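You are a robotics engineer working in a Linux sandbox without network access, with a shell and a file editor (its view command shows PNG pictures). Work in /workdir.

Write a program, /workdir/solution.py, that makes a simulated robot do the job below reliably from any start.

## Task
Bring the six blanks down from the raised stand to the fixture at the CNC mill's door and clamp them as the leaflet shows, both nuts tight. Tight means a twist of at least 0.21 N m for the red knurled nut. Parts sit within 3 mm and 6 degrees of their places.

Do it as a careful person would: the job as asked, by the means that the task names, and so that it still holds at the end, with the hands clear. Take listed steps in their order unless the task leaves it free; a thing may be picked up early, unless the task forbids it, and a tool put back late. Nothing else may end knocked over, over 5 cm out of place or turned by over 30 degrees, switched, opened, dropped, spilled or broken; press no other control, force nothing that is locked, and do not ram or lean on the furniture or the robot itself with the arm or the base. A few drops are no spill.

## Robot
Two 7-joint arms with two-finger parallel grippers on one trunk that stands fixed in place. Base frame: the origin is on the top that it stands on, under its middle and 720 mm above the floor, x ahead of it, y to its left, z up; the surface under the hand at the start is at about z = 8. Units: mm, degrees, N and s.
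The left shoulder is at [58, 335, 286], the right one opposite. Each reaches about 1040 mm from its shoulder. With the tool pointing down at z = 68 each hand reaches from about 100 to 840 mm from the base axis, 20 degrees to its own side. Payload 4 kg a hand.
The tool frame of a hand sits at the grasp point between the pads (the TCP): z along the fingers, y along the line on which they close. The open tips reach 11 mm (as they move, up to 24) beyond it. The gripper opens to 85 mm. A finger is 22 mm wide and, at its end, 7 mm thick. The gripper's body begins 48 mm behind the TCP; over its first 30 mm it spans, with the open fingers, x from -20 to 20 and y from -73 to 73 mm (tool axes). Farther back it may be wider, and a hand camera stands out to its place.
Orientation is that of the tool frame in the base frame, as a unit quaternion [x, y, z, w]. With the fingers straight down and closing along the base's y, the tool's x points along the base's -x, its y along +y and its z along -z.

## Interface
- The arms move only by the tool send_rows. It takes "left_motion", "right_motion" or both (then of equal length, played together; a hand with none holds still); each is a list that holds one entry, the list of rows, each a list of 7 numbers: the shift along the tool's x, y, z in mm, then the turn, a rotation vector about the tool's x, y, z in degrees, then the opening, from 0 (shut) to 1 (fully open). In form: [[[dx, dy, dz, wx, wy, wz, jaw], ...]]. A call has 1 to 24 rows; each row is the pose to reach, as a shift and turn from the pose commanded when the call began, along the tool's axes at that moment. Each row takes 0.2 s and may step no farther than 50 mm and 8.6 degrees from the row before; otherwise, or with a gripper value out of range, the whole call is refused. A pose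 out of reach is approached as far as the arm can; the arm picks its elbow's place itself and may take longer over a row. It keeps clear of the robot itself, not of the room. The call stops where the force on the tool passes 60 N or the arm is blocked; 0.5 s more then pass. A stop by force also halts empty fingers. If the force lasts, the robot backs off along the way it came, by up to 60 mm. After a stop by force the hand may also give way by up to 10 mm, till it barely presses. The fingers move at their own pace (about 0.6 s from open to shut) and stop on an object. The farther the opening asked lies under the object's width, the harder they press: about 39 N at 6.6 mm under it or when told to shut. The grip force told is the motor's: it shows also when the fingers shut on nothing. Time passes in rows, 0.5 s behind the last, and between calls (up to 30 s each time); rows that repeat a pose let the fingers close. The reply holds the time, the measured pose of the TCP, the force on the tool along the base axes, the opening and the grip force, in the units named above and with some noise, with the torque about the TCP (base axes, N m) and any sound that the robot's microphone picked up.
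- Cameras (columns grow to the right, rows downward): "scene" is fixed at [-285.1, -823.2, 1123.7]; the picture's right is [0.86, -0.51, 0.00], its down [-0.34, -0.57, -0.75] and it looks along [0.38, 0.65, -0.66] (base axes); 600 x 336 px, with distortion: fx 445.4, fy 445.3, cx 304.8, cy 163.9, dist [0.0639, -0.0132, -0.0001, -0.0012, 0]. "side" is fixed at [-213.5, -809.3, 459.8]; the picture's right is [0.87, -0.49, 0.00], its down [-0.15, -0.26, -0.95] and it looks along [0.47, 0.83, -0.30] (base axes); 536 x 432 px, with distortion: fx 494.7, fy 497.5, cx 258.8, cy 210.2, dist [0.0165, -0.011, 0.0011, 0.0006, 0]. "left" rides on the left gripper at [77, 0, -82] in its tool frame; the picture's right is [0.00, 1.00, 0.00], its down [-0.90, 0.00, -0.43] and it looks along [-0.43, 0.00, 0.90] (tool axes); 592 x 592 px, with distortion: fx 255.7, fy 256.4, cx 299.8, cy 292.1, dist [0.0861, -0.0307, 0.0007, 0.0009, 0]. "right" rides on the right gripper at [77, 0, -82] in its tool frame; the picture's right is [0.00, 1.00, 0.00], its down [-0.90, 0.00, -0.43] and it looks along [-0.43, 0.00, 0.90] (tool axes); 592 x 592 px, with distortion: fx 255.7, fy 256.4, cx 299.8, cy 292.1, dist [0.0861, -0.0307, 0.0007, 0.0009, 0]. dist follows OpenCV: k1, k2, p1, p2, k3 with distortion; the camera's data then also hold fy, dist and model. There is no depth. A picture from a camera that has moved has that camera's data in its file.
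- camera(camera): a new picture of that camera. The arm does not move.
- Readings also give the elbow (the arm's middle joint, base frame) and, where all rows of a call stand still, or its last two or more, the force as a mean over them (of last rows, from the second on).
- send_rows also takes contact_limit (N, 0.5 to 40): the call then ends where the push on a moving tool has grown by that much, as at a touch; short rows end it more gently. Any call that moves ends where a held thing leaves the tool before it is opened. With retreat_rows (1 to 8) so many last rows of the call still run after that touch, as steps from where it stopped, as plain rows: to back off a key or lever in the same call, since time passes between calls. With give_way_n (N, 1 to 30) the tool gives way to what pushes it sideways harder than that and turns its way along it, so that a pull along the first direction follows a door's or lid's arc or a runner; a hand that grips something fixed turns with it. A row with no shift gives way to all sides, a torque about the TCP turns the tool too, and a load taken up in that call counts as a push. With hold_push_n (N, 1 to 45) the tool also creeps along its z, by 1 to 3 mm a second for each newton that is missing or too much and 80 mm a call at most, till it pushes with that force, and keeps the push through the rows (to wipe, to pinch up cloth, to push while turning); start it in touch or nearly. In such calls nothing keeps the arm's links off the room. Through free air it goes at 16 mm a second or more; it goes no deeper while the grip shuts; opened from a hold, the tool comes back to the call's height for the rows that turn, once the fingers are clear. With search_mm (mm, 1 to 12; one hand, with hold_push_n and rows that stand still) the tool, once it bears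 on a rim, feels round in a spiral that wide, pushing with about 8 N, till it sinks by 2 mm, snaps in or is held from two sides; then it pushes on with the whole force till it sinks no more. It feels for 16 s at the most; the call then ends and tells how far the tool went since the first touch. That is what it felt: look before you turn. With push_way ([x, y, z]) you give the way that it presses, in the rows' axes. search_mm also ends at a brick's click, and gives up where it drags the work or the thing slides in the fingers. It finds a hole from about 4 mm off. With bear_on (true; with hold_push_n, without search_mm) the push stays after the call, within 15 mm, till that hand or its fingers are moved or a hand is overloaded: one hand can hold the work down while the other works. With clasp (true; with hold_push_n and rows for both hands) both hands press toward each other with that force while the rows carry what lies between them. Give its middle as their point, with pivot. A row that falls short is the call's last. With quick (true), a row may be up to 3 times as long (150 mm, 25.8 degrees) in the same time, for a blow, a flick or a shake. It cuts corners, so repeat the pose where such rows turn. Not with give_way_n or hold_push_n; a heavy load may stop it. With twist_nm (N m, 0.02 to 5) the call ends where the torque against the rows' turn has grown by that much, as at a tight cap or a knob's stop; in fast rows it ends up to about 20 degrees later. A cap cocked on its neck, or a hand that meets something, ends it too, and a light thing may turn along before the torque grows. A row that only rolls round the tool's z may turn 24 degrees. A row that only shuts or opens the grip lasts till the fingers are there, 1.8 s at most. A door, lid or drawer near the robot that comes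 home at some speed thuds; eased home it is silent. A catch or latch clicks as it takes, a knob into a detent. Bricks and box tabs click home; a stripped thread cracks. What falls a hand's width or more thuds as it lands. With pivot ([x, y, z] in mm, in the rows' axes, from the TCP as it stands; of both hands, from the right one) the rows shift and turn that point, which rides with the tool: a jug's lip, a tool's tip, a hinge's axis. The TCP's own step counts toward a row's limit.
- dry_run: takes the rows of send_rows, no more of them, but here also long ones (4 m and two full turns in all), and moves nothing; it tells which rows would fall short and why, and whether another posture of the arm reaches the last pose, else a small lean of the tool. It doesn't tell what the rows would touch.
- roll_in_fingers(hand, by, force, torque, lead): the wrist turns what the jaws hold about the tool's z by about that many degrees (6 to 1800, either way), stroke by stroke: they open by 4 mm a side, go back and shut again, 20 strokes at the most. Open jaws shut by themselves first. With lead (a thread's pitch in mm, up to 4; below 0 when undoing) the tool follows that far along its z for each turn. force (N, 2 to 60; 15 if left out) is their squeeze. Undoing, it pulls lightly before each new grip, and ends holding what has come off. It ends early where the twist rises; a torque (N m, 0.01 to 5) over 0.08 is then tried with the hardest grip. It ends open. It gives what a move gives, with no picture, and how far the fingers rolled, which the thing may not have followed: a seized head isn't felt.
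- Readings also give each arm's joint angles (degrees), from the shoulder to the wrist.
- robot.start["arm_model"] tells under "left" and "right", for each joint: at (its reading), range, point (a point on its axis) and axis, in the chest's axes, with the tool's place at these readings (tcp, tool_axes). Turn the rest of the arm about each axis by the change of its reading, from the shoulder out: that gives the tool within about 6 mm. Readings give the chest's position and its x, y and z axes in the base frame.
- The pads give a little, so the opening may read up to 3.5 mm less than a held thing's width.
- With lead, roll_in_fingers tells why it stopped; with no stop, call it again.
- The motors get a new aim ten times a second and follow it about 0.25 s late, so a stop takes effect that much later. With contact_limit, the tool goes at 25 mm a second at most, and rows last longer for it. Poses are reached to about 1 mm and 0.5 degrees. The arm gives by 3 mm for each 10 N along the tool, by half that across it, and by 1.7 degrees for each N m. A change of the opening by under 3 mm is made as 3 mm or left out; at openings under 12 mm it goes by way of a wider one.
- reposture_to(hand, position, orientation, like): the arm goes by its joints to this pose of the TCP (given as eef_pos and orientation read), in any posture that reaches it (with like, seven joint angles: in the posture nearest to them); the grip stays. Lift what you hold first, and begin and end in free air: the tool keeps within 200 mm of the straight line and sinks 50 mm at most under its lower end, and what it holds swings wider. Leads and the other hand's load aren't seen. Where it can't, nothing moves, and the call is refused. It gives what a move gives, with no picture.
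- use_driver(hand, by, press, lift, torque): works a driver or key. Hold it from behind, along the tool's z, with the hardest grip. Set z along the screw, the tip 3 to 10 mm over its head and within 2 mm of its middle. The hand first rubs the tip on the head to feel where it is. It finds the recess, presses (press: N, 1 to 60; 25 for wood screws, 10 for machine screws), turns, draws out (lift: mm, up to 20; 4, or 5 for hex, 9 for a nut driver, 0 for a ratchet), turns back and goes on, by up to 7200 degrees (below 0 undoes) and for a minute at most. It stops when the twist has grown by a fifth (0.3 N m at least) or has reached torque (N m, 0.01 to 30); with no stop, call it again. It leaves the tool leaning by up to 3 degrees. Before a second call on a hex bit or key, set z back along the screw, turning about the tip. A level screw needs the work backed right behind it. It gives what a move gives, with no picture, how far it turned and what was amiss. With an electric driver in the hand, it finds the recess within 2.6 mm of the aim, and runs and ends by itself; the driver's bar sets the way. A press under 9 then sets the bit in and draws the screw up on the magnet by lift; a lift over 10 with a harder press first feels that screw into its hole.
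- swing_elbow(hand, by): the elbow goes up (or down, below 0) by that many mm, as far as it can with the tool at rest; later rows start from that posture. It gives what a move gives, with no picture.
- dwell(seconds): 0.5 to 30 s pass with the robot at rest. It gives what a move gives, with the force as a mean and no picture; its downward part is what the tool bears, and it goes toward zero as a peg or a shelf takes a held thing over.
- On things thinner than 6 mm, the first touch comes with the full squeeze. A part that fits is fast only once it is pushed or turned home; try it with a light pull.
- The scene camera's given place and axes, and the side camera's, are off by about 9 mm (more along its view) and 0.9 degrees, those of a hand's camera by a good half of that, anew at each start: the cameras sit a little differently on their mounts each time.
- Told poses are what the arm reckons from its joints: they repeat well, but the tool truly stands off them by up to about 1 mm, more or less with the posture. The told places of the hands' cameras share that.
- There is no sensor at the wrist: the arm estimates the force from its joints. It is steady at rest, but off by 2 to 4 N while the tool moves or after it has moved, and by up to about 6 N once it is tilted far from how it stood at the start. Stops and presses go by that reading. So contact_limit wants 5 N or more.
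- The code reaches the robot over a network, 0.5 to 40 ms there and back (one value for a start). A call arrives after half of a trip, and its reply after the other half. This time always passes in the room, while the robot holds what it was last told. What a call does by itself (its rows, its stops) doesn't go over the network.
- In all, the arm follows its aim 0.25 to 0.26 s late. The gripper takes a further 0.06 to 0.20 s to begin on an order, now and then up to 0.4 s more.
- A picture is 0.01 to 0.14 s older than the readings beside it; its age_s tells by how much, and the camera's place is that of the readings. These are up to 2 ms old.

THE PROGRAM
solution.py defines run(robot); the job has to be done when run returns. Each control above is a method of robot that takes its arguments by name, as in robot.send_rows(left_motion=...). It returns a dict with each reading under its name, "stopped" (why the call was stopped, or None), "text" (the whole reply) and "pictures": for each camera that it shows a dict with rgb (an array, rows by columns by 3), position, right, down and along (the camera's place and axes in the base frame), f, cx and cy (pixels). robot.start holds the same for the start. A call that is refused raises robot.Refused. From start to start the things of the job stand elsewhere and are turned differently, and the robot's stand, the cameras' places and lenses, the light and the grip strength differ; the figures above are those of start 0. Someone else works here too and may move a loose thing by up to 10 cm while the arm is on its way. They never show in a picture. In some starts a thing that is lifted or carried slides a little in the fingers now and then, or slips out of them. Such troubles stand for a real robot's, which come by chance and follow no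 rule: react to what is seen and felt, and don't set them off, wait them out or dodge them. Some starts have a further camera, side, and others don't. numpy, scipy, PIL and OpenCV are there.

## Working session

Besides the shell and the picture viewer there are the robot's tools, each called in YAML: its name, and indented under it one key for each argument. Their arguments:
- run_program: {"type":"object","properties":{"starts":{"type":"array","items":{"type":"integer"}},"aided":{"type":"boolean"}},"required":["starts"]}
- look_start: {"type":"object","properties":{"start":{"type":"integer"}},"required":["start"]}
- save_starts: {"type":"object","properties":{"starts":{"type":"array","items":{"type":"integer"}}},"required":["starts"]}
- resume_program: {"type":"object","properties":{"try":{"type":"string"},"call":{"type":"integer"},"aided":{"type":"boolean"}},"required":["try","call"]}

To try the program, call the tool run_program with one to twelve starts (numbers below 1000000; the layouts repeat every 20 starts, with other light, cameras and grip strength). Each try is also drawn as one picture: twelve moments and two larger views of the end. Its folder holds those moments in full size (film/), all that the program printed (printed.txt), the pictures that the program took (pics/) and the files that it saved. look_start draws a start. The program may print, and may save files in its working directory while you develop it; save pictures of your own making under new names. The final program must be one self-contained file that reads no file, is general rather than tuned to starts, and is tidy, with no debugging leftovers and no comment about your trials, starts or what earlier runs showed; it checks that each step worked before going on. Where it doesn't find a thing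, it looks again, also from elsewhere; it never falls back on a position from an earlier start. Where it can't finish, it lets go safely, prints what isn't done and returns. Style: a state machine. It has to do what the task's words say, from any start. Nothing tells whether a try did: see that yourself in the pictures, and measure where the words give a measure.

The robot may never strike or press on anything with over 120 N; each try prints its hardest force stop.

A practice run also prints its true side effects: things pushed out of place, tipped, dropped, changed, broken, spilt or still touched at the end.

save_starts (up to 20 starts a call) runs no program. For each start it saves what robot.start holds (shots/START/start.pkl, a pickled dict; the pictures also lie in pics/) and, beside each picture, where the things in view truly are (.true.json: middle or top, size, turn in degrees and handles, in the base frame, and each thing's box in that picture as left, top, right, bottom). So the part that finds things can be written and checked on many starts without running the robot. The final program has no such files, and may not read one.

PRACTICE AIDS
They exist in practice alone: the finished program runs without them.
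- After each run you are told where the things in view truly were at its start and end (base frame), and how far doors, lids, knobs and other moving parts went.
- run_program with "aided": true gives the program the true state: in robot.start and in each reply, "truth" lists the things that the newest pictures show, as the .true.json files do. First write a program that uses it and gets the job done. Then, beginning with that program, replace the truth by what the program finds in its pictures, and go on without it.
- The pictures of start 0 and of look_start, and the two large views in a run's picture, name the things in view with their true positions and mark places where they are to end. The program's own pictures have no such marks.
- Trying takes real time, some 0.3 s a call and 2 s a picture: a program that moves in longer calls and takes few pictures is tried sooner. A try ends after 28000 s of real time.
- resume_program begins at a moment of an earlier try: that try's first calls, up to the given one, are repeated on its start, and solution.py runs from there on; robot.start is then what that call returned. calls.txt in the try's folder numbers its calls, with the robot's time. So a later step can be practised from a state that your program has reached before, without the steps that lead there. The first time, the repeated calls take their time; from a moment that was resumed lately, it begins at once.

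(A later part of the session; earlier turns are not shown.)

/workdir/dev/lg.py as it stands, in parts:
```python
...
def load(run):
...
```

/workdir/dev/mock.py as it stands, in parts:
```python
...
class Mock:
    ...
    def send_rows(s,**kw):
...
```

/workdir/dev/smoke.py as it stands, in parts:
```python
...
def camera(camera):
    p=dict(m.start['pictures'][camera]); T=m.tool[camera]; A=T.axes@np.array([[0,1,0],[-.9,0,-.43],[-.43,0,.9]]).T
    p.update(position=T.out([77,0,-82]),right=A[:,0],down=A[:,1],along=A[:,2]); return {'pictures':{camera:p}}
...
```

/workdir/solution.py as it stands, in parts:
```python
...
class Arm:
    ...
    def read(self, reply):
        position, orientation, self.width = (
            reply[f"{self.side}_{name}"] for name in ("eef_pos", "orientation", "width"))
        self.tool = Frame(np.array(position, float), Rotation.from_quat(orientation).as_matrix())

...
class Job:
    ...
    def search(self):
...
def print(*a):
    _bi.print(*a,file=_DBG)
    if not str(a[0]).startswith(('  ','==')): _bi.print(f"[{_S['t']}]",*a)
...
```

```bash
cd /workdir && sed -n '464,483p;577,678p' runs/016_start43/debug.txt | grep -v " w3[78]" | sed -e 's/ q\[[^]]*\] el[0-9]*//' -e 's/(right hand): the torque grew by the amount asked//' | cut -c1-170
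```

```text
  659.8 r [212.4 417.1 128.1 -64.8  15. ] w28.9 g25.0 F[1.5 0.3 1.8] Tz0.02  
  662.1 r [ 212.5  416.9  127.6 -124.5   14.8] w28.9 g24.3 F[ 0.1  0.2 -0.1] Tz-0.18 {'twist_nm': 0.3} 
  666.2 r [212.5 416.7 128.5 -64.7  14.8] w28.9 g24.6 F[-0.9 -1.2  3.4] Tz-0.03  
  667.1 r [212.3 416.8 128.5 -68.7  15. ] w28.9 g24.9 F[2.9 0.  0.7] Tz-0.11 {'twist_nm': 0.3} ['stopped in row 2 ']
  669.5 r [212.5 416.5 128.1 -64.9  14.9] w29.2 g24.1 F[0.6 1.4 0.3] Tz-0.19  
  670.4 r [212.3 417.5 128.1 -68.6  14.9] w28.9 g24.8 F[2.2 1.4 0.8] Tz-0.17 {'twist_nm': 0.3} ['stopped in row 2 ']
== TIGHTEN t=670.4 call=361 wall=1042 knurled nut over the steel blanks
  673.0 r [212.2 417.3 128.4 -64.9  14.9] w29.2 g25.0 F[1.7 0.4 2. ] Tz0.0  
  676.2 r [212.5 417.5 128.5 -79.7  15.2] w29.2 g24.9 F[1.7 0.8 2. ] Tz0.16 {'twist_nm': 0.41000000000000003} ['stopped in row 8 ']
  679.7 r [212.6 417.6 127.8 -72.   15.1] w29.6 g25.1 F[-0.5 -0.6  0.5] Tz-0.11  
  680.9 r [212.5 417.9 127.7 -76.8  15.1] w28.9 g24.4 F[-0.3 -0.4  2.3] Tz-0.27 {'twist_nm': 0.41000000000000003} ['stopped in row 4 ']
  683.4 r [212.6 417.6 127.8 -79.2  15.2] w29.2 g24.5 F[2.6 3.3 1.1] Tz-0.21  
  684.4 r [212.5 416.9 127.8 -80.6  15.2] w29.2 g24.6 F[ 1.  -1.3  1.5] Tz-0.03 {'twist_nm': 0.41000000000000003} ['stopped in row 3 ']
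== RELEASE t=684.4 call=370 wall=1066 knurled nut over the steel blanks
  898.3 r [212.4 285.2 128.3 -94.9   0. ] w30.0 g25.1 F[ 1.  -0.9  1.8] Tz-0.1  
  904.0 r [212.5 284.8 127.7 115.    0.3] w29.6 g24.9 F[ 3.3 -0.7  1.6] Tz-0.02 {'twist_nm': 0.3} 
  910.3 r [212.4 284.8 128.3 -95.2  -0.1] w29.6 g24.6 F[ 0.  -0.5  1.5] Tz0.08  
  915.6 r [212.4 285.  128.  115.1  -0.1] w29.6 g24.2 F[1.7 0.9 1.9] Tz-0.03 {'twist_nm': 0.3} 
  921.8 r [212.6 285.3 129.2 -94.6   0.2] w29.6 g24.7 F[ 3.  -0.1  3.2] Tz-0.19  
  922.9 r [ 212.6  284.7  128.5 -105.8   -0.2] w29.2 g25.2 F[ 1.7 -1.7  1.3] Tz0.13 {'twist_nm': 0.3} ['stopped in row 3 ']
  926.1 r [212.5 285.2 128.  -95.2   0. ] w29.6 g24.2 F[ 1.8 -1.3  2.1] Tz0.02  
  931.5 r [211.4 286.1 128.1 132.4  -0.1] w29.2 g24.3 F[ 0.5 -0.5  2.1] Tz-0.09 {'twist_nm': 0.3} ['stopped in row 19 ']
== TIGHTEN t=931.5 call=458 wall=1433 knurled nut over the brass blanks
  937.4 r [212.8 285.7 128.5 -95.2  -0.2] w29.6 g24.7 F[1.  2.1 1. ] Tz-0.12  
  941.9 r [ 213.2  285.5  128.1 -130.5   -0.2] w29.6 g24.5 F[ 0.8 -0.9 -0.6] Tz-0.11 {'twist_nm': 0.41000000000000003} 
  945.8 r [ 212.3  284.6  128.  -101.8   -0.2] w29.2 g24.8 F[ 1.6 -3.5  0.6] Tz-0.12  
  950.8 r [ 212.1  284.8  127.7 -136.1    0.1] w29.2 g24.6 F[1.1 0.7 2.3] Tz0.07 {'twist_nm': 0.41000000000000003} ['stopped in row 16 ']
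  954.2 r [ 212.3  284.9  128.5 -109.     0.1] w29.2 g24.6 F[ 3.1 -2.4  1.4] Tz0.0  
  958.3 r [ 212.2  284.8  128.1 -144.     0.3] w29.6 g24.9 F[ 2.2 -1.2  2.3] Tz0.06 {'twist_nm': 0.41000000000000003} 
  962.0 r [ 212.9  285.3  128.  -116.2   -0.1] w30.0 g24.9 F[ 1.7 -0.3  2.2] Tz-0.16  
  968.0 r [ 212.5  284.8  127.6 -151.    -0.1] w30.0 g25.0 F[ 1.6 -0.9  4. ] Tz0.11 {'twist_nm': 0.41000000000000003} 
  971.8 r [212.4 285.1 128.7 -94.9   0.1] w30.0 g25.3 F[0.  0.  1.1] Tz0.07  
  976.3 r [ 212.8  285.2  128.4 -130.1   -0.1] w29.6 g24.9 F[ 0.  -0.6  0.7] Tz0.0 {'twist_nm': 0.41000000000000003} 
  979.6 r [ 212.4  285.3  128.  -101.9    0. ] w29.6 g25.0 F[ 1.3 -0.5  1.9] Tz-0.02  
  984.9 r [ 212.1  284.8  127.8 -136.6    0.1] w29.2 g25.0 F[ 2.7 -2.5  2.4] Tz0.18 {'twist_nm': 0.41000000000000003} 
  988.2 r [ 212.1  284.4  128.  -109.     0.3] w29.2 g25.0 F[-0.5  1.4  0.9] Tz0.18  
  989.1 r [ 212.3  284.5  127.9 -109.7    0.2] w29.2 g24.6 F[ 0.3 -1.5  2.6] Tz-0.08 {'twist_nm': 0.31} ['stopped in row 2 ']
  991.5 r [ 212.3  284.7  127.9 -116.2    0.3] w29.6 g24.8 F[ 0.  -2.5  2.2] Tz0.0  
  992.5 r [ 212.9  285.5  127.6 -118.2    0.3] w30.0 g24.9 F[ 1.1 -1.3  1.7] Tz-0.07 {'twist_nm': 0.31} ['stopped in row 3 ']
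  996.3 r [212.6 285.1 129.2 -95.1   0.2] w30.0 g24.1 F[ 0.1 -1.7  1.6] Tz0.04  
  1000.4 r [ 212.6  285.1  128.3 -130.2   -0. ] w29.6 g25.0 F[2.1 0.1 2.3] Tz-0.09 {'twist_nm': 0.31} 
  1004.1 r [ 212.5  285.2  127.1 -101.9   -0. ] w29.6 g25.0 F[0.8 0.3 2.1] Tz-0.19  
  1005.3 r [ 212.7  285.7  127.3 -106.7    0.1] w29.2 g24.8 F[ 0.7 -0.8  1.2] Tz-0.35 {'twist_nm': 0.31} ['stopped in row 4 ']
  1007.9 r [ 212.7  285.3  128.  -109.    -0.1] w29.2 g24.7 F[ 0.2 -1.1 -0.5] Tz-0.1  
  1008.9 r [ 212.5  284.9  128.  -110.2    0. ] w29.2 g24.9 F[1.6 1.5 0.4] Tz-0.14 {'twist_nm': 0.31} ['stopped in row 3 ']
  1011.8 r [ 212.6  285.2  128.  -116.1   -0.1] w29.6 g24.9 F[ 1.8 -1.9  1. ] Tz0.13  
  1015.7 r [ 212.2  284.8  127.8 -150.7    0. ] w30.0 g24.1 F[ 1.3 -1.9  1.4] Tz-0.05 {'twist_nm': 0.31} 
  1019.7 r [212.5 285.5 128.4 -94.9   0.3] w30.0 g24.5 F[-0.2 -0.7  1.6] Tz-0.13  
  1021.8 r [ 212.7  285.6  128.3 -110.1    0.1] w29.2 g24.6 F[ 0.4 -1.7  0.8] Tz-0.35 {'twist_nm': 0.31} ['stopped in row 8 ']
  1024.5 r [ 212.4  285.   128.  -102.3    0.2] w29.6 g24.4 F[ 2.  -1.1  1. ] Tz-0.15  
  1025.9 r [ 212.3  284.8  127.9 -109.3    0.3] w29.2 g24.9 F[ 1.2 -1.1  1.4] Tz-0.12 {'twist_nm': 0.31} ['stopped in row 5 ']
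TIGHTEN: the nut does not come tight
== RECOVER t=1025.9 call=500 wall=1620 knurled nut over the brass blanks
  1027.0 r [ 212.3  284.8  127.8 -109.3    0.3] w34.3 g0.1 F[0.4 0.8 1.3] Tz-0.09  
  1028.1 r [ 212.1  284.7  157.3 -109.3    0.3] w34.3 g0.1 F[0.5 0.8 0.3] Tz-0.15  
  1029.4 r [ 212.1  284.8  157.4 -109.3    0.3] w85.0 g0.0 F[0.6 0.7 0.1] Tz-0.13  
  PIC 52
  FOUND 0.6s brass[193.9 316.9  89. ] tilt0@-125 m0.89 <brass err[-1.1  0.9  0. ] t0> | brass[247.8 285.9  89. ] tilt0@82 m0.72 <brass err[-1.2  1.9 -0. ] t0> | steel[193
== CHOOSE t=1029.4 call=504 wall=1627 knurled nut over the brass blanks
== RUN_DOWN t=1029.4 call=504 wall=1627 knurled nut over the brass blanks
  1036.7 r [212.6 285.4 128.1 -94.8  -0.1] w30.0 g24.8 F[-0.1  0.   1.8] Tz0.0  
  1037.9 r [ 212.8  285.5  128.  -110.2   -0.1] w29.2 g24.4 F[ 0.5 -1.6  2. ] Tz-0.17 {'twist_nm': 0.3} ['stopped in row 3 ']
  1040.8 r [212.6 285.6 128.1 -94.6   0.1] w30.0 g25.2 F[-0.7 -0.3 -0.3] Tz-0.29  
  1041.9 r [ 212.8  285.6  128.2 -109.8    0.1] w29.2 g25.1 F[ 1.2 -1.8  2. ] Tz-0.08 {'twist_nm': 0.3} ['stopped in row 3 ']
== TIGHTEN t=1041.9 call=512 wall=1646 knurled nut over the brass blanks
  1044.9 r [212.6 284.6 127.7 -94.9   0.1] w30.0 g24.7 F[ 0.4 -0.8  2.7] Tz0.23  
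  1049.0 r [ 212.3  284.7  127.7 -130.1    0.3] w29.6 g25.0 F[ 2.3 -2.   0.6] Tz-0.18 {'twist_nm': 0.41000000000000003} 
  1052.2 r [ 212.5  284.9  128.4 -102.     0. ] w29.6 g24.8 F[0.5 0.7 0.2] Tz0.02  
  1056.7 r [ 212.3  284.8  128.2 -136.9   -0.4] w29.2 g24.8 F[-0.6  0.   2.7] Tz-0.05 {'twist_nm': 0.41000000000000003} 
  1060.6 r [ 212.4  285.1  127.2 -109.1    0.3] w28.9 g24.8 F[ 1.7 -0.5  1.9] Tz-0.06  
  1065.1 r [ 212.2  284.9  127.5 -143.3    0.3] w29.2 g24.8 F[ 2.7 -1.9  1.6] Tz-0.03 {'twist_nm': 0.41000000000000003} 
  1068.8 r [ 212.7  285.2  128.  -116.2   -0. ] w29.6 g24.8 F[ 0.7 -2.   1.4] Tz-0.04  
  1073.6 r [ 211.8  284.6  127.7 -150.7   -0.2] w30.0 g24.7 F[ 1.7 -1.7  0.1] Tz0.13 {'twist_nm': 0.41000000000000003} 
  1077.4 r [212.6 285.  128.  -94.9   0.1] w30.0 g25.0 F[ 0.  -2.5  0.1] Tz-0.09  
  1080.3 r [ 212.7  285.3  128.  -113.7    0.3] w29.2 g24.5 F[0.9 1.7 0.5] Tz0.06 {'twist_nm': 0.41000000000000003} ['stopped in row 9 ']
  1083.2 r [ 212.6  284.9  127.9 -101.8   -0.2] w29.6 g24.2 F[ 2.3 -1.9  2.6] Tz-0.12  
  1088.1 r [ 212.5  284.8  127.6 -137.     0.1] w29.2 g24.9 F[ 2.6 -2.2  2.1] Tz-0.17 {'twist_nm': 0.41000000000000003} 
  1091.6 r [ 212.7  285.2  128.5 -109.     0.1] w29.2 g24.6 F[-0.5 -1.   2.3] Tz-0.19  
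  1092.6 r [ 212.6  284.9  128.4 -111.9    0.3] w28.9 g24.9 F[-0.7 -0.6  2.5] Tz-0.4 {'twist_nm': 0.31} ['stopped in row 3 ']
  1095.7 r [ 212.6  284.9  128.  -115.9   -0.1] w29.6 g24.7 F[ 0.5 -2.7  1.2] Tz-0.19  
  1096.7 r [ 212.7  285.3  128.2 -117.9   -0. ] w29.6 g24.6 F[ 0.3 -1.1  1.5] Tz-0.2 {'twist_nm': 0.31} ['stopped in row 3 ']
  1100.0 r [212.5 285.3 128.2 -94.8   0.1] w30.0 g25.2 F[-0.5 -0.9 -0.3] Tz-0.07  
  1102.8 r [ 212.5  285.3  128.2 -113.1   -0.1] w29.2 g24.7 F[ 2.1 -1.3  2.2] Tz-0.27 {'twist_nm': 0.31} ['stopped in row 9 ']
== RELEASE t=1102.8 call=539 wall=1753 knurled nut over the brass blanks
  1103.7 r [ 212.3  285.3  128.2 -112.7   -0.2] w34.3 g0.0 F[0.5 0.6 2.5] Tz-0.13  
```

```bash
cd /workdir && for d in runs/0*/; do if [ -f $d/debug.txt ]; then g=$(grep twist_nm $d/debug.txt | grep -o " [lr] .* g[0-9.]* " | awk '{print $1,$NF}' | sed 's/g//' | awk '{s[$1]+=$2;n[$1]++} END{for(k in s) printf "%s:%.0f(%d) ",k,s[k]/n[k],n[k]}'); [ -n "$g" ] && echo "$(basename $d) $g"; fi; done; ls runs/016_start43; tail -5 runs/016_start43/calls.txt | cut -c1-200
```

```text
012_start22 r:29(58) 
012_start29 r:28(63) 
012_start31 r:22(51) 
012_start35 r:35(59) 
016_start43 r:25(85) 
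016_start51 r:27(44) 
calls.txt
debug.txt
film
film.png
log.pkl
pics
printed.txt
solution.py
546 1112.4 s reposture_to
547 1113.3 s send_rows
548 1113.3 s camera
549 1116.7 s reposture_to
550 1119.7 s reposture_to
```

```bash
cd /workdir && sed -n '589,632p;649,680p' runs/016_start43/debug.txt | sed -e 's/ q\[[^]]*\] el[0-9]*//' -e 's/(right hand): the torque grew by the amount asked//' -e 's/F\[[^]]*\]//' | awk '/twist_nm/{print; getline; print; print ""}' | cut -c1-140; ls dev/ex*.py; grep -l roll_in dev/*.py runs/*/solution.py | head
```

```text
  941.9 r [ 213.2  285.5  128.1 -130.5   -0.2] w29.6 g24.5  Tz-0.11 {'twist_nm': 0.41000000000000003} 
  943.3 r [ 212.7  285.6  128.2 -130.5   -0.2] w37.4 g0.0  Tz-0.12  

  950.8 r [ 212.1  284.8  127.7 -136.1    0.1] w29.2 g24.6  Tz0.07 {'twist_nm': 0.41000000000000003} ['stopped in row 16 ']
  951.9 r [ 212.1  284.8  127.6 -135.6    0.1] w38.2 g0.0  Tz0.14  

  958.3 r [ 212.2  284.8  128.1 -144.     0.3] w29.6 g24.9  Tz0.06 {'twist_nm': 0.41000000000000003} 
  959.7 r [ 211.7  285.1  127.9 -144.     0.3] w37.4 g0.0  Tz-0.14  

  968.0 r [ 212.5  284.8  127.6 -151.    -0.1] w30.0 g25.0  Tz0.11 {'twist_nm': 0.41000000000000003} 
  968.9 r [ 211.2  285.5  127.5 -151.    -0.5] w37.8 g0.1  Tz0.06  

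  976.3 r [ 212.8  285.2  128.4 -130.1   -0.1] w29.6 g24.9  Tz0.0 {'twist_nm': 0.41000000000000003} 
  977.4 r [ 212.8  285.3  128.3 -130.2   -0.1] w37.4 g0.1  Tz-0.05  

  984.9 r [ 212.1  284.8  127.8 -136.6    0.1] w29.2 g25.0  Tz0.18 {'twist_nm': 0.41000000000000003} 
  985.8 r [ 211.2  285.5  127.6 -136.6    0.1] w38.2 g0.0  Tz-0.16  

  989.1 r [ 212.3  284.5  127.9 -109.7    0.2] w29.2 g24.6  Tz-0.08 {'twist_nm': 0.31} ['stopped in row 2 ']
  990.0 r [ 212.2  284.5  127.8 -109.7    0.2] w37.1 g0.0  Tz-0.05  

  992.5 r [ 212.9  285.5  127.6 -118.2    0.3] w30.0 g24.9  Tz-0.07 {'twist_nm': 0.31} ['stopped in row 3 ']
  993.9 r [ 212.9  285.4  127.5 -118.2    0.3] w37.8 g0.1  Tz-0.01  

  1000.4 r [ 212.6  285.1  128.3 -130.2   -0. ] w29.6 g25.0  Tz-0.09 {'twist_nm': 0.31} 
  1001.8 r [ 211.1  284.9  128.2 -130.2   -0. ] w37.4 g0.1  Tz-0.12  

  1005.3 r [ 212.7  285.7  127.3 -106.7    0.1] w29.2 g24.8  Tz-0.35 {'twist_nm': 0.31} ['stopped in row 4 ']
  1006.2 r [ 212.6  285.8  127.6 -106.5    0.1] w37.1 g0.1  Tz-0.04  

  1008.9 r [ 212.5  284.9  128.  -110.2    0. ] w29.2 g24.9  Tz-0.14 {'twist_nm': 0.31} ['stopped in row 3 ']
  1010.0 r [ 212.5  284.9  127.9 -110.2    0. ] w37.1 g0.0  Tz-0.1  

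  1015.7 r [ 212.2  284.8  127.8 -150.7    0. ] w30.0 g24.1  Tz-0.05 {'twist_nm': 0.31} 
  1016.8 r [ 211.5  285.   127.6 -151.    -0.1] w37.8 g0.1  Tz-0.23  

  1021.8 r [ 212.7  285.6  128.3 -110.1    0.1] w29.2 g24.6  Tz-0.35 {'twist_nm': 0.31} ['stopped in row 8 ']
  1022.7 r [ 212.6  285.7  128.2 -109.6    0.1] w37.1 g0.0  Tz-0.21  

  1025.9 r [ 212.3  284.8  127.9 -109.3    0.3] w29.2 g24.9  Tz-0.12 {'twist_nm': 0.31} ['stopped in row 5 ']
TIGHTEN: the nut does not come tight

  1049.0 r [ 212.3  284.7  127.7 -130.1    0.3] w29.6 g25.0  Tz-0.18 {'twist_nm': 0.41000000000000003} 
  1049.9 r [ 211.1  285.4  127.9 -130.1    0.2] w37.4 g0.0  Tz-0.23  

  1056.7 r [ 212.3  284.8  128.2 -136.9   -0.4] w29.2 g24.8  Tz-0.05 {'twist_nm': 0.41000000000000003} 
  1058.1 r [ 212.4  284.8  128.2 -136.9   -0.4] w37.1 g0.0  Tz-0.09  

  1065.1 r [ 212.2  284.9  127.5 -143.3    0.3] w29.2 g24.8  Tz-0.03 {'twist_nm': 0.41000000000000003} 
  1066.5 r [ 211.5  285.6  127.3 -143.8    0.3] w37.1 g0.1  Tz-0.21  

  1073.6 r [ 211.8  284.6  127.7 -150.7   -0.2] w30.0 g24.7  Tz0.13 {'twist_nm': 0.41000000000000003} 
  1074.5 r [ 211.4  285.   128.2 -151.2   -0.1] w37.8 g0.0  Tz-0.08  

  1080.3 r [ 212.7  285.3  128.  -113.7    0.3] w29.2 g24.5  Tz0.06 {'twist_nm': 0.41000000000000003} ['stopped in row 9 ']
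  1081.5 r [ 212.7  285.3  128.  -113.6    0.3] w37.1 g0.0  Tz-0.06  

  1088.1 r [ 212.5  284.8  127.6 -137.     0.1] w29.2 g24.9  Tz-0.17 {'twist_nm': 0.41000000000000003} 
  1089.3 r [ 211.3  285.5  127.4 -137.     0. ] w37.4 g0.1  Tz-0.2  

  1092.6 r [ 212.6  284.9  128.4 -111.9    0.3] w28.9 g24.9  Tz-0.4 {'twist_nm': 0.31} ['stopped in row 3 ']
  1093.9 r [ 212.5  284.8  128.4 -111.3    0.3] w37.1 g0.0  Tz-0.23  

  1096.7 r [ 212.7  285.3  128.2 -117.9   -0. ] w29.6 g24.6  Tz-0.2 {'twist_nm': 0.31} ['stopped in row 3 ']
  1098.1 r [ 212.7  285.3  128.2 -117.9   -0. ] w37.4 g0.1  Tz-0.17  

  1102.8 r [ 212.5  285.3  128.2 -113.1   -0.1] w29.2 g24.7  Tz-0.27 {'twist_nm': 0.31} ['stopped in row 9 ']
== RELEASE t=1102.8 call=539 wall=1753 knurled nut over the brass blanks

dev/ex1.py
dev/ex2.py
dev/ex3.py
dev/ex4.py
dev/ex5.py
dev/ex6.py
dev/ex3.py
dev/ex4.py
runs/005_start16/solution.py
runs/006_start16/solution.py
```

```bash
cd /workdir && tail -25 dev/ex3.py; echo ------; tail -30 dev/ex4.py; echo -----; cut -c1-260 runs/005_start16/printed.txt | tail -30; echo; cut -c1-260 runs/006_start16/printed.txt | tail -50
```

```text
            R.go([*c,170],psi,t,jaw=50/85,hold=1); R.snap('pre')
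            R.go([*c,85],psi,t,hold=1); R.snap('pre')
            R.go([*c,36],psi,t,step=15,gz=16)
            R.move(jaw=0,hold=1); R.snap('grip'); tr('clamp')
            R.go([*c,175],psi,t,gz=16)
            R.go([*p,175],psi,t,gz=16); 
            R.go([*p,163],psi,t,gz=16,hold=1); R.snap('over'); tr('clamp')
            R.go([*p,104],psi,t,gz=16,step=4,contact_limit=12); R.snap('in'); tr('clamp')
            R.move(jaw=28/85,hold=1)
            R.go([*p,175],psi,t,gz=16,hold=1); R.snap('placed'); tr('clamp')
        c=(167,166); p=studs[1]; t=0; psi=-90
        R.go([*c,170],psi,t,jaw=50/85,hold=1)
        R.go([*c,70],psi,t,hold=1); R.snap('pre')
        R.go([*c,13],psi,t,step=15,gz=16)
        R.move(jaw=0,hold=1); R.snap('grip'); tr('nut')
        R.go([*c,160],psi,t,gz=16)
        R.go([*p,160],psi,t,gz=16); 
        R.go([*p,142],psi,t,gz=16,hold=1); R.snap('over'); tr('nut')
        R.go([*p,120],psi,t,gz=16,step=2,contact_limit=8); R.snap('in'); tr('nut')
        for k in range(8):
            r=robot.roll_in_fingers(hand='right',by=360,force=20,torque=0.35,lead=1.25)
            R.read(r); print(r['t'],R.p,R.F,R.T,R.width,R.q,[l for l in r['text'].split('\n') if not l.startswith(('t:','left_','right_','chest'))])
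            R.snap('roll'); tr('nut')
            if 'twist' in r['text'] or r['stopped']: break
    finally: dump()
------
def run(robot):
    L,R=Arm(robot,'left'),Arm(robot,'right')
    studs=[np.array([213,416.]),np.array([213,284.])]
    try:
        c=(232,-25); p=studs[1]; t=0; psi=-90
        R.go([*p,170],psi,t)
        R.go([*c,170],psi,t,jaw=50/85,hold=1)
        R.go([*c,70],psi,t,hold=1); R.snap('pre')
        R.go([*c,13],psi,t,step=15,gz=16)
        R.move(jaw=0,hold=1); R.snap('grip'); tr('nut')
        R.go([*c,160],psi,t,gz=16)
        R.go([*p,160],psi,t,gz=16); 
        R.go([*p,142],psi,t,gz=16,hold=1); R.snap('over'); tr('nut')
        R.go([*p,125],psi,t,gz=16,step=2,contact_limit=12); R.snap('in'); tr('nut')
        for k in range(12):
            r=robot.roll_in_fingers(hand='right',by=360,force=20,torque=0.35,lead=1.25)
            R.read(r); print(r['t'],R.p,R.F,R.T,R.width,R.q,[l for l in r['text'].split('\n') if not l.startswith(('t:','left_','right_','chest'))])
            R.snap('roll'); tr('nut')
            if r['stopped']: break
    finally: dump()
-----
right t=157.2 n=4 p=[316.3  76.8 189.9] err=[-0.7  -0.73 -0.14] ea=[-0.05 -0.09  0.07] F=[-2.   0.6 -2.1] T=[-0.07 -0.2  -0.21] w=23.2 g=20.4 q=[ 53.4  20.9   5.3 108.1 -24.5  38.3  59.1] stop=None
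right t=159.3 n=7 p=[212.3 278.3 189.4] err=[-0.7  -0.23 -0.64] ea=[ 0.03 -0.01  0.08] F=[-1.1  0.9 -1.6] T=[-0.21 -0.32 -0.02] w=23.2 g=20.8 q=[ 78.9  35.9   9.9  82.2 -17.2  44.4  28.8] stop=None
right t=160.2 n=2 p=[212.6 278.6 178.2] err=[-0.4   0.07  0.16] ea=[ 0.03 -0.01  0.08] F=[-1.5  0.3 -1.6] T=[-0.08 -0.42 -0.03] w=23.2 g=20.8 q=[ 78.6  36.7   9.5  83.  -17.5  42.7  29.2] stop=None
      TRUTH bell clamp [212.0, 417.0, 93.0] -54.0 0
      TRUTH bell clamp [212.0, 284.0, 148.0] -135.0 0
right t=163.8 n=15 p=[212.9 279.  123.3] err=[-0.1   0.47  4.26] ea=[ 0.19 -0.01  0.08] F=[-1.9 -0.8  5.1] T=[-0.2  -0.18 -0.01] w=23.2 g=20.9 q=[ 78.   40.8   8.4  86.8 -20.3  35.   32.5] stop=None
      TRUTH bell clamp [212.0, 417.0, 93.0] -54.0 0
      TRUTH bell clamp [213.0, 285.0, 93.0] -135.0 0
right t=165.4 n=2 p=[212.8 278.8 123.4] err=[-0.2   0.27  4.36] ea=[0.11 0.07 0.09] F=[-1.3  0.6  0.6] T=[-0.16 -0.14 -0.05] w=28.0 g=0.1 q=[ 78.   40.8   8.4  86.7 -20.2  35.   32.4] stop=None
right t=166.7 n=4 p=[213.  278.  189.6] err=[ 0.   -0.53 -0.44] ea=[ 0.11 -0.09  0.07] F=[-2.1 -0.2 -0.8] T=[ 0.08 -0.32 -0.22] w=28.0 g=0.2 q=[ 78.9  35.8  10.1  82.3 -17.5  44.2  29.1] stop=None
      TRUTH bell clamp [212.0, 417.0, 93.0] -54.0 0
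      TRUTH bell clamp [213.0, 285.0, 93.0] -135.0 0
right t=168.3 n=5 p=[166.9 165.4 182.4] err=[-0.1 -0.6  0.4] ea=[0.16 0.   0.16] F=[-1.6  0.5  1. ] T=[ 0.12 -0.13 -0.11] w=50.1 g=0.0 q=[87.3 33.1 15.7 85.6 -9.6 62.5 20.4] stop=None
right t=169.6 n=4 p=[166.7 165.2  81.3] err=[-0.3 -0.8 -0.7] ea=[-0.   -0.    0.16] F=[-1.7  0.7 -1.1] T=[-0.06 -0.25 -0.04] w=50.1 g=0.1 q=[ 85.5  41.1  12.7  92.2 -11.3  48.   21.8] stop=None
right t=171.0 n=4 p=[166.8 166.   28.4] err=[-0.2  0.  -0.6] ea=[-0.   -0.    0.16] F=[-1.6  0.5  0.4] T=[ 0.12 -0.23  0.04] w=50.1 g=0.1 q=[ 85.2  46.4  12.2  93.8 -13.5  41.3  23.6] stop=None
right t=172.5 n=2 p=[166.8 166.1  28.4] err=[-0.2  0.1 -0.6] ea=[0.16 0.   0.16] F=[-1.7  0.6  0.5] T=[ 0.11 -0.23  0.04] w=0.0 g=16.8 q=[ 85.2  46.3  12.2  93.8 -13.5  41.2  23.6] stop=None
      TRUTH red knurled nut [87.0, 178.0, 10.0] -147.0 0
      TRUTH red knurled nut [232.0, -25.0, 10.0] 71.0 0
right t=174.2 n=5 p=[166.6 166.  176.3] err=[-0.4  0.   0.3] ea=[0.16 0.   0.16] F=[-1.1  0.4  0.5] T=[-0.05 -0.22  0.01] w=0.0 g=17.6 q=[87.1 33.6 15.2 86.  -9.6 61.6 20.4] stop=None
right t=175.5 n=4 p=[212.7 283.6 175.7] err=[-0.3 -0.4 -0.3] ea=[-0.08  0.08  0.16] F=[-2.   0.4  0.4] T=[-0.12 -0.42 -0.04] w=0.0 g=17.1 q=[ 81.1  50.9  13.6  51.8 -10.8  78.5  19.8] stop=None
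right t=176.5 n=2 p=[212.4 283.1 157.6] err=[-0.6 -0.9 -0.4] ea=[0.16 0.   0.16] F=[-0.4  0.1  0.2] T=[-0.04 -0.11  0.01] w=0.0 g=16.6 q=[ 82.1  51.4  15.3  54.3 -12.4  75.5  20.8] stop=None
      TRUTH red knurled nut [87.0, 178.0, 10.0] -147.0 0
      TRUTH red knurled nut [232.0, -25.0, 10.0] 71.0 0
right t=179.0 n=11 p=[212.3 283.4 146.2] err=[-0.7 -0.6 10.2] ea=[-0.    0.16  0.16] F=[-1.2  0.4  0.3] T=[-0.08 -0.13  0.11] w=0.0 g=16.5 q=[ 82.   52.   14.9  55.3 -12.3  74.1  20.8] stop=stopped in row 10 (right hand): the force on the tool changed by as mu
   TEXT ["stopped in row 10 (right hand): the force on the tool changed by as much as was asked; the commanded pose now lies on the row's line, as far along as the tool got"]
      TRUTH red knurled nut [87.0, 178.0, 10.0] -147.0 0
      TRUTH red knurled nut [232.0, -25.0, 10.0] 71.0 0
181.1 [212.5 283.5 146.2] [-1.   0.9 -0.5] [-0.07 -0.13  0.11] 0.0 [ 82.   52.   14.9  55.3 -12.3  74.   20.8] ['fingers rolled: 0.0', 'strokes: 0', 'stopped: the jaws are shut, and hold nothing']
      TRUTH red knurled nut [87.0, 178.0, 10.0] -147.0 0
      TRUTH red knurled nut [232.0, -25.0, 10.0] 71.0 0

right t=182.1 n=2 p=[213.6 283.8 181.8] err=[ 0.6 -0.2 -0.2] ea=[0.16 0.   0.08] F=[-0.5 -0.2 -0.2] T=[-0.05 -0.14 -0.03] w=0.0 g=17.0 q=[ 81.6  50.6  14.8  51.5 -11.7  79.   20.3] stop=None
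right t=184.6 n=10 p=[232.4 -25.3 183.2] err=[ 0.4 -0.3  1.2] ea=[-0.08  0.08 -0.08] F=[-1.5  1.1  0. ] T=[-0.17 -0.1  -0.05] w=49.6 g=0.0 q=[ 73.3  14.9  16.  115.   -5.2  50.9  35.5] stop=None
right t=185.9 n=4 p=[232.1 -25.4  82.8] err=[ 0.1 -0.4  0.8] ea=[-0.16 -0.   -0.  ] F=[-0.1  0.5  0.9] T=[ 0.03 -0.02  0.04] w=49.6 g=0.1 q=[ 70.9  26.8  13.9 122.7 -11.7  31.9  41.6] stop=None
right t=187.3 n=4 p=[231.7 -25.2  29.7] err=[-0.3 -0.2  0.7] ea=[-0.24  0.08 -0.  ] F=[-1.6  0.1  0.5] T=[-0.03 -0.29 -0.01] w=49.6 g=0.0 q=[ 67.5  34.6   9.7 124.7 -14.5  22.   44. ] stop=None
right t=188.4 n=2 p=[231.7 -25.2  29.7] err=[-0.3 -0.2  0.7] ea=[-0.24  0.08 -0.  ] F=[-1.7  0.2  0.6] T=[-0.04 -0.3  -0.02] w=29.1 g=20.9 q=[ 67.5  34.5   9.6 124.8 -14.6  22.   44. ] stop=None
      TRUTH red knurled nut [87.0, 178.0, 10.0] -147.0 0
      TRUTH red knurled nut [232.0, -26.0, 10.0] 72.0 1
right t=190.0 n=5 p=[232.4 -24.7 177.2] err=[0.4 0.3 1.2] ea=[-0.24  0.08 -0.  ] F=[-1.2 -0.8 -0.4] T=[ 0.06 -0.2  -0.05] w=29.1 g=20.9 q=[ 74.2  15.6  17.1 115.5  -5.9  49.9  36.1] stop=None
right t=192.3 n=9 p=[213.  284.2 174.8] err=[ 0.   0.2 -1.2] ea=[-0.24  0.08 -0.  ] F=[-0.4 -0.9 -1.8] T=[ 0.06 -0.22  0.01] w=29.1 g=21.0 q=[ 81.4  51.2  14.2  51.4 -11.2  78.8  19.9] stop=None
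right t=193.2 n=2 p=[213.3 284.3 158.3] err=[0.3 0.3 0.3] ea=[-0.24  0.08 -0.  ] F=[-0.1 -0.1 -0.3] T=[-0.06 -0.08 -0.07] w=29.1 g=20.9 q=[ 81.4  51.8  13.9  53.2 -11.2  76.3  20. ] stop=None
      TRUTH red knurled nut [87.0, 178.0, 10.0] -147.0 0
      TRUTH red knurled nut [213.0, 284.0, 139.0] 72.0 1
right t=195.7 n=9 p=[213.  284.4 149.9] err=[0.  0.4 8.9] ea=[-0.24  0.08 -0.08] F=[-0.8 -0.1  1.2] T=[-0.05 -0.2   0.03] w=29.1 g=21.1 q=[ 82.   52.2  15.1  54.1 -12.3  75.2  20.6] stop=stopped in row 9 (right hand): the force on the tool changed by as much a
   TEXT ["stopped in row 9 (right hand): the force on the tool changed by as much as was asked; the commanded pose now lies on the row's line, as far along as the tool got"]
      TRUTH red knurled nut [87.0, 178.0, 10.0] -147.0 0
      TRUTH red knurled nut [213.0, 284.0, 130.0] 73.0 0
217.7 [212.8 284.2 149.3] [-1.5 -0.6 -0.8] [ 0.11 -0.21  0.1 ] 44.5 [  88.5   53.8   32.2   55.2  -26.4   77.1 -151.6] ['fingers rolled: 360.0', 'strokes: 3']
      TRUTH red knurled nut [87.0, 178.0, 10.0] -147.0 0
      TRUTH red knurled nut [213.0, 284.0, 129.0] 74.0 0
249.7 [213.1 284.6 147.7] [-0.3  1.   0.7] [-0.18  0.   -0.08] 44.5 [  85.6   52.9   24.4   55.1  -20.1   75.5 -154.9] ['fingers rolled: 360.0', 'strokes: 3']
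      TRUTH red knurled nut [87.0, 178.0, 10.0] -147.0 0
      TRUTH red knurled nut [213.0, 284.0, 128.0] 74.0 0
281.1 [213.1 284.1 146.9] [-2.1  0.   0. ] [-0.03 -0.37 -0.06] 44.5 [  85.2   52.5   23.1   55.8  -19.1   74.6 -155.5] ['fingers rolled: 360.0', 'strokes: 3']
      TRUTH red knurled nut [87.0, 178.0, 10.0] -147.0 0
      TRUTH red knurled nut [213.0, 284.0, 127.0] 75.0 0
313.1 [212.8 284.6 146. ] [-0.5  0.8 -0.1] [-0.11 -0.19 -0.1 ] 44.5 [  85.2   52.4   22.7   56.   -18.4   74.1 -155.8] ['fingers rolled: 360.0', 'strokes: 3']
      TRUTH red knurled nut [87.0, 178.0, 10.0] -147.0 0
      TRUTH red knurled nut [213.0, 284.0, 125.0] 75.0 0
344.8 [212.7 283.6 144.8] [-0.8 -0.1  0.1] [ 0.09 -0.11 -0.07] 44.5 [  85.4   52.4   22.6   56.2  -17.9   74.  -156. ] ['fingers rolled: 360.0', 'strokes: 3']
      TRUTH red knurled nut [87.0, 178.0, 10.0] -147.0 0
      TRUTH red knurled nut [213.0, 284.0, 124.0] 75.0 0
376.5 [212.7 283.8 144.3] [-0.3  0.5 -0.8] [ 0.06 -0.08  0.02] 44.5 [  85.2   52.6   22.2   55.8  -17.6   74.3 -156. ] ['fingers rolled: 360.0', 'strokes: 3']
      TRUTH red knurled nut [87.0, 178.0, 10.0] -147.0 0
      TRUTH red knurled nut [213.0, 284.0, 123.0] 75.0 0
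399.5 [213.1 283.8 144.5] [-1.7  1.7  0.6] [-0.25 -0.27 -0.06] 44.5 [ 67.4  54.1 -22.4  54.2  19.2  74.9  31.1] ['fingers rolled: 27.0', 'strokes: 2', 'stopped: the twist at the wrist rose to the torque asked for']
      TRUTH red knurled nut [87.0, 178.0, 10.0] -147.0 0
      TRUTH red knurled nut [213.0, 284.0, 123.0] 44.0 0
```

```bash
cd /workdir && cat > dev/ex7.py <<'EOF'
import numpy as np, re
def run(robot):
    out=open('exp.txt','w',buffering=1)
    def P(*a): print(*a,file=out)
    from scipy.spatial.transform import Rotation as Ro
    S={'r':robot.start}
    def yaw():
        R=Ro.from_quat(S['r']['right_orientation']).as_matrix(); return np.degrees(np.arctan2(R[1,1],R[0,1]))%360-90
    def tz(): return S['r']['right_wrist_torque'][2]
    def rows(rs,**k):
        S['r']=r=robot.send_rows(right_motion=[rs],**k); return r
    OPEN=38/85
    y0=yaw()+18
    def back(to):
        d=yaw()-to; n=int(abs(d)/8)+1
        rows([[0,0,0,0,0,d*(i+1)/n,OPEN] for i in range(n)]+[[0,0,0,0,0,d,OPEN]])
    def jaw(j): rows([[0,0,0,0,0,0,j]]*2)
    def stroke(a,pace,j,**k):
        n=max(int(round(a/pace)),1); t0=tz(); ya=yaw()
        r=rows([[0,0,0,0,0,a*(i+1)/n,j] for i in range(n)]+[[0,0,0,0,0,a,j]],**k)
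        m=re.search(r'row (\d+)',r['stopped'] or '')
        return (int(m.group(1)) if m else 0, round(ya-yaw(),1), round(t0-tz(),2))
    def nut():
        r=robot.camera(camera='right'); return [(t['centre'],t['turn']) for t in r['truth'] if 'nut' in t['name'] and t['centre'][1]<350]
    rng=np.random.default_rng(0)
    jaw(OPEN); P('nut',nut())
    for thr in (0.03,0.06,0.1,0.15):
        res=[]
        for k in range(6):
            back(y0-rng.uniform(0,4)); res.append(stroke(8,1,OPEN,twist_nm=thr))
        P('free',thr,res)
    for thr in (0.22,0.27,0.32,0.37):
        res=[]
        for k in range(6):
            back(y0-5*k); jaw(0); s=stroke(8,1,0,twist_nm=thr); t=tz(); w=S['r']['right_width']; jaw(OPEN); res.append((*s,round(tz()-t,2),w))
        P('shut',thr,res)
    P('nut',nut())
    for a in (1,2,4):
        res=[]
        for k in range(6):
            back(y0-5*k); jaw(0); s=stroke(a,1,0); t=tz(); w=S['r']['right_width']; jaw(OPEN); res.append((*s,round(tz()-t,2),w))
        P('wind',a,res)
    P('nut',nut())
    for tq in (0.25,0.3,0.35,0.4,0.5):
        S['r']=r=robot.roll_in_fingers(hand='right',by=40,force=60,torque=tq,lead=0.01)
        P('roll',tq,r['t'],r['right_joint angles'],[l for l in r['text'].split('\n') if not l.startswith(('t:','left_','right_','chest'))],nut())
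EOF
python3 -c "
import pickle;L=pickle.load(open('runs/016_start43/log.pkl','rb'))
for e in L[-12:]: print(e['t'],e['state'],[{k:v for k,v in t.items() if k in('centre','turn','turn_deg','yaw')} for t in e['truth'] if 'nut' in t['name']])
print(L[-1]['truth'][0].keys())"; cp dev/ex7.py solution.py; sed -n '537,541p' runs/016_start43/calls.txt
```

```text
350.3 CHECK [{'centre': [79.0, 165.0, 10.0], 'yaw': 52.0}, {'centre': [153.0, 104.0, 10.0], 'yaw': -88.0}]
374.4 APPROACH [{'centre': [79.0, 165.0, 10.0], 'yaw': 52.0}, {'centre': [153.0, 104.0, 10.0], 'yaw': -88.0}]
388.5 LOWER [{'centre': [79.0, 165.0, 10.0], 'yaw': 52.0}, {'centre': [213.0, 416.0, 157.0], 'yaw': -89.0}]
688.2 CHECK [{'centre': [79.0, 165.0, 10.0], 'yaw': 52.0}, {'centre': [213.0, 416.0, 123.0], 'yaw': -123.0}]
694.0 CHECK [{'centre': [79.0, 165.0, 10.0], 'yaw': 52.0}, {'centre': [213.0, 416.0, 123.0], 'yaw': -123.0}]
700.9 APPROACH [{'centre': [54.0, 218.0, 10.0], 'yaw': 51.0}, {'centre': [213.0, 416.0, 123.0], 'yaw': -123.0}]
703.4 RECOVER [{'centre': [54.0, 218.0, 10.0], 'yaw': 51.0}, {'centre': [213.0, 416.0, 123.0], 'yaw': -123.0}]
706.5 APPROACH [{'centre': [54.0, 218.0, 10.0], 'yaw': 51.0}, {'centre': [213.0, 416.0, 123.0], 'yaw': -123.0}]
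718.5 LOWER [{'centre': [213.0, 284.0, 157.0], 'yaw': 51.0}, {'centre': [213.0, 416.0, 123.0], 'yaw': -123.0}]
1029.4 RECOVER [{'centre': [213.0, 284.0, 123.0], 'yaw': 27.0}, {'centre': [213.0, 416.0, 123.0], 'yaw': -123.0}]
1106.3 CHECK [{'centre': [213.0, 284.0, 123.0], 'yaw': 24.0}, {'centre': [213.0, 416.0, 123.0], 'yaw': -123.0}]
1113.3 CHECK [{'centre': [213.0, 284.0, 123.0], 'yaw': 24.0}, {'centre': [213.0, 416.0, 123.0], 'yaw': -123.0}]
dict_keys(['name', 'centre', 'size', 'yaw', 'tilt', 'foot_top_z'])
537 1098.1 s send_rows
538 1100.0 s send_rows
539 1102.8 s send_rows
540 1103.7 s send_rows
541 1105.4 s send_rows
```

```bash
cd /workdir && sed -i "s/t\['turn'\]/t['yaw']/" dev/ex7.py && cp dev/ex7.py solution.py && python3 -c "import ast;ast.parse(open('solution.py').read())"
```

```text
(no output)
```

resume_program:
  try: "016_start43"
  call: 539
  aided: true

```text
start 43: the program ran to its end; ended at 1451 s after 230 calls; force stops 0; side effects: none; picture: runs/017_start43/film.png
truly, at the start (base frame, mm): steel flange blank middle [204.0, 693.0, 111.0], turned -90.0 degrees; steel flange blank middle [204.0, 557.0, 111.0], turned -90.0 degrees; steel flange blank middle [276.0, 625.0, 111.0], turned -90.0 degrees; brass flange blank middle [204.0, 625.0, 111.0], turned -90.0 degrees; brass flange blank middle [276.0, 693.0, 111.0], turned -90.0 degrees; brass flange blank middle [276.0, 557.0, 111.0], turned -90.0 degrees; bell clamp middle [262.0, 184.0, 20.0], turned 23.0 degrees; bell clamp middle [151.0, 14.0, 20.0], turned -156.0 degrees; red knurled nut middle [79.0, 165.0, 10.0], turned 52.0 degrees; red knurled nut middle [153.0, 104.0, 10.0], turned -88.0 degrees; bench mill door middle [408.0, 648.0, 229.0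], slid to 305.0 (shut 0.0, open 305.0); leaflet middle [461.0, -185.0, 133.0], turned -102.0 degrees
truly, at the end (base frame, mm): steel flange blank middle [195.0, 447.0, 78.0], turned -95.0 degrees; steel flange blank middle [249.0, 416.0, 78.0], turned -115.0 degrees; steel flange blank middle [195.0, 385.0, 78.0], turned -155.0 degrees; brass flange blank middle [249.0, 284.0, 78.0], turned -100.0 degrees; brass flange blank middle [195.0, 253.0, 78.0], turned 15.0 degrees; brass flange blank middle [195.0, 315.0, 78.0], turned -55.0 degrees; bell clamp middle [212.0, 417.0, 93.0], turned 88.0 degrees; bell clamp middle [214.0, 284.0, 93.0], turned -132.0 degrees; red knurled nut middle [213.0, 284.0, 123.0], turned 19.0 degrees; red knurled nut middle [213.0, 416.0, 123.0], turned -123.0 degrees; bench mill door middle [408.0, 648.0, 229.0], slid to 305.0 (shut 0.0, open 305.0)
truly, parts that move: bench mill door slides from 0 (shut) to 305 (open) mm: 305 at the start, 305 to 305 on the way, 305 at the end
```

```bash
cd /workdir && cat runs/017_start43/exp.txt
```

```text
nut [([213.0, 284.0, 123.0], 24.0)]
free 0.03 [(3, np.float64(1.2), -0.05), (4, np.float64(2.1), 0.02), (5, np.float64(3.1), -0.05), (0, np.float64(7.9), 0.25), (3, np.float64(0.8), 0.01), (5, np.float64(2.8), -0.11)]
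free 0.06 [(0, np.float64(8.3), 0.36), (3, np.float64(0.9), -0.07), (0, np.float64(8.0), 0.06), (3, np.float64(1.4), -0.13), (3, np.float64(2.0), -0.1), (4, np.float64(3.5), -0.05)]
free 0.1 [(0, np.float64(8.2), -0.07), (0, np.float64(8.0), 0.01), (5, np.float64(3.3), -0.2), (0, np.float64(8.0), -0.07), (5, np.float64(4.3), -0.13), (0, np.float64(7.6), -0.02)]
free 0.15 [(0, np.float64(7.7), -0.12), (0, np.float64(7.7), -0.02), (0, np.float64(7.7), 0.1), (0, np.float64(8.1), 0.0), (0, np.float64(7.9), 0.05), (0, np.float64(8.0), -0.07)]
shut 0.22 [(3, np.float64(2.1), -0.08, 0.07, 30.0), (0, np.float64(7.9), -0.2, -0.06, 29.2), (7, np.float64(5.9), -0.04, -0.03, 28.9), (3, np.float64(0.9), 0.1, 0.28, 28.9), (3, np.float64(0.2), 0.05, -0.02, 29.2), (2, np.float64(0.5), -0.01, -0.08, 29.6)]
shut 0.27 [(0, np.float64(8.1), -0.1, 0.15, 29.6), (6, np.float64(5.3), 0.18, 0.24, 29.6), (0, np.float64(7.6), -0.19, -0.22, 29.2), (4, np.float64(2.4), 0.06, 0.1, 28.9), (3, np.float64(0.2), 0.03, -0.03, 29.2), (0, np.float64(7.8), -0.05, -0.13, 30.0)]
shut 0.32 [(0, np.float64(8.0), -0.07, -0.08, 29.6), (0, np.float64(7.9), -0.12, 0.04, 29.2), (0, np.float64(7.6), -0.13, -0.29, 28.9), (7, np.float64(4.4), 0.22, 0.15, 29.2), (3, np.float64(0.4), 0.06, 0.04, 29.2), (0, np.float64(7.8), -0.05, -0.12, 30.0)]
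shut 0.37 [(0, np.float64(7.8), 0.24, -0.02, 30.0), (0, np.float64(7.8), 0.21, 0.01, 29.6), (7, np.float64(5.7), -0.32, 0.09, 29.2), (0, np.float64(7.4), -0.2, -0.25, 29.2), (0, np.float64(8.0), -0.22, -0.15, 29.6), (0, np.float64(7.5), 0.0, -0.2, 30.0)]
nut [([213.0, 284.0, 123.0], 21.0)]
wind 1 [(0, np.float64(0.7), -0.06, -0.13, 30.0), (0, np.float64(0.7), -0.22, -0.12, 30.0), (0, np.float64(0.3), -0.14, -0.04, 29.6), (0, np.float64(0.9), -0.08, 0.01, 29.2), (0, np.float64(0.6), -0.35, -0.29, 29.2), (0, np.float64(0.6), -0.19, -0.25, 29.6)]
wind 2 [(0, np.float64(1.3), -0.11, -0.25, 30.0), (0, np.float64(1.9), 0.05, -0.13, 30.0), (0, np.float64(1.9), -0.14, 0.02, 29.6), (0, np.float64(1.8), 0.13, 0.06, 29.2), (0, np.float64(1.3), -0.27, -0.24, 29.2), (0, np.float64(1.8), -0.16, -0.1, 29.6)]
wind 4 [(0, np.float64(3.8), -0.01, -0.08, 30.0), (0, np.float64(4.1), -0.05, -0.07, 30.0), (0, np.float64(3.9), -0.16, -0.03, 29.6), (0, np.float64(3.2), -0.22, -0.22, 29.2), (0, np.float64(3.6), -0.38, -0.36, 29.2), (0, np.float64(3.7), -0.36, -0.27, 29.6)]
nut [([213.0, 284.0, 123.0], 20.0)]
roll 0.25 1410.7 [76.5, 52.8, 1.9, 53.5, -2.0, 74.3, -41.2] ['fingers rolled: 21.0', 'strokes: 2', 'stopped: the twist at the wrist rose to the torque asked for'] [([213.0, 284.0, 123.0], 19.0)]
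roll 0.3 1423.4 [76.5, 52.7, 2.2, 53.6, -2.3, 74.2, -43.1] ['fingers rolled: 1.0', 'strokes: 2', 'stopped: the twist at the wrist rose to the torque asked for'] [([213.0, 284.0, 123.0], 19.0)]
roll 0.35 1429.8 [79.1, 52.6, 8.6, 54.1, -7.5, 74.3, -80.4] ['fingers rolled: 40.0', 'strokes: 1'] [([213.0, 284.0, 123.0], 19.0)]
roll 0.4 1436.1 [81.7, 52.9, 15.1, 54.2, -13.1, 74.8, -117.3] ['fingers rolled: 40.0', 'strokes: 1'] [([213.0, 284.0, 123.0], 19.0)]
roll 0.5 1450.7 [85.1, 53.2, 23.4, 55.0, -19.6, 75.1, -152.9] ['fingers rolled: 40.0', 'strokes: 2'] [([213.0, 284.0, 123.0], 19.0)]
```

```bash
cd /workdir && python3 - <<'EOF'
s=open('dev/ex7.py').read()
s=s[:s.index("    for thr in (0.03")]+'''    back(y0-20)
    for a in [-2]*12+[2]*22:
        ta=tz(); jaw(0); tb=tz(); rows([[0,0,0,0,0,a/2,0],[0,0,0,0,0,a,0],[0,0,0,0,0,a,0]]); t=tz(); w=S['r']['right_width']; jaw(OPEN)
        P(a,'hand',round(yaw(),1),'shut',round(tb-ta,2),'held',round(t-tz(),2),w,nut())
    for k in range(14):
        back(y0-(7*k)%30); ta=tz(); jaw(0); tb=tz(); a=4; rows([[0,0,0,0,0,a/2,0],[0,0,0,0,0,a,0]]); t=tz(); w=S['r']['right_width']; jaw(OPEN)
        P('sweep',(7*k)%30,'hand',round(yaw(),1),'shut',round(tb-ta,2),'held',round(t-tz(),2),w,nut())
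'''
open('dev/ex8.py','w').write(s); open('solution.py','w').write(s)
EOF
```

```text
(no output)
```

resume_program:
  try: "016_start43"
  call: 539
  aided: true

```text
start 43: the program ran to its end; ended at 1285 s after 209 calls; force stops 0; side effects: none; picture: runs/018_start43/film.png
truly, at the start (base frame, mm): steel flange blank middle [204.0, 693.0, 111.0], turned -90.0 degrees; steel flange blank middle [204.0, 557.0, 111.0], turned -90.0 degrees; steel flange blank middle [276.0, 625.0, 111.0], turned -90.0 degrees; brass flange blank middle [204.0, 625.0, 111.0], turned -90.0 degrees; brass flange blank middle [276.0, 693.0, 111.0], turned -90.0 degrees; brass flange blank middle [276.0, 557.0, 111.0], turned -90.0 degrees; bell clamp middle [262.0, 184.0, 20.0], turned 23.0 degrees; bell clamp middle [151.0, 14.0, 20.0], turned -156.0 degrees; red knurled nut middle [79.0, 165.0, 10.0], turned 52.0 degrees; red knurled nut middle [153.0, 104.0, 10.0], turned -88.0 degrees; bench mill door middle [408.0, 648.0, 229.0], slid to 305.0 (shut 0.0, open 305.0); leaflet middle [461.0, -185.0, 133.0], turned -102.0 degrees
truly, at the end (base frame, mm): steel flange blank middle [195.0, 447.0, 78.0], turned -95.0 degrees; steel flange blank middle [249.0, 416.0, 78.0], turned -115.0 degrees; steel flange blank middle [195.0, 385.0, 78.0], turned -155.0 degrees; brass flange blank middle [249.0, 284.0, 78.0], turned -100.0 degrees; brass flange blank middle [195.0, 253.0, 78.0], turned 15.0 degrees; brass flange blank middle [195.0, 315.0, 78.0], turned -55.0 degrees; bell clamp middle [212.0, 417.0, 93.0], turned 88.0 degrees; bell clamp middle [213.0, 284.0, 93.0], turned -132.0 degrees; red knurled nut middle [213.0, 284.0,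 123.0], turned 24.0 degrees; red knurled nut middle [213.0, 416.0, 123.0], turned -123.0 degrees; bench mill door middle [408.0, 648.0, 229.0], slid to 305.0 (shut 0.0, open 305.0)
truly, parts that move: bench mill door slides from 0 (shut) to 305 (open) mm: 305 at the start, 305 to 305 on the way, 305 at the end
```

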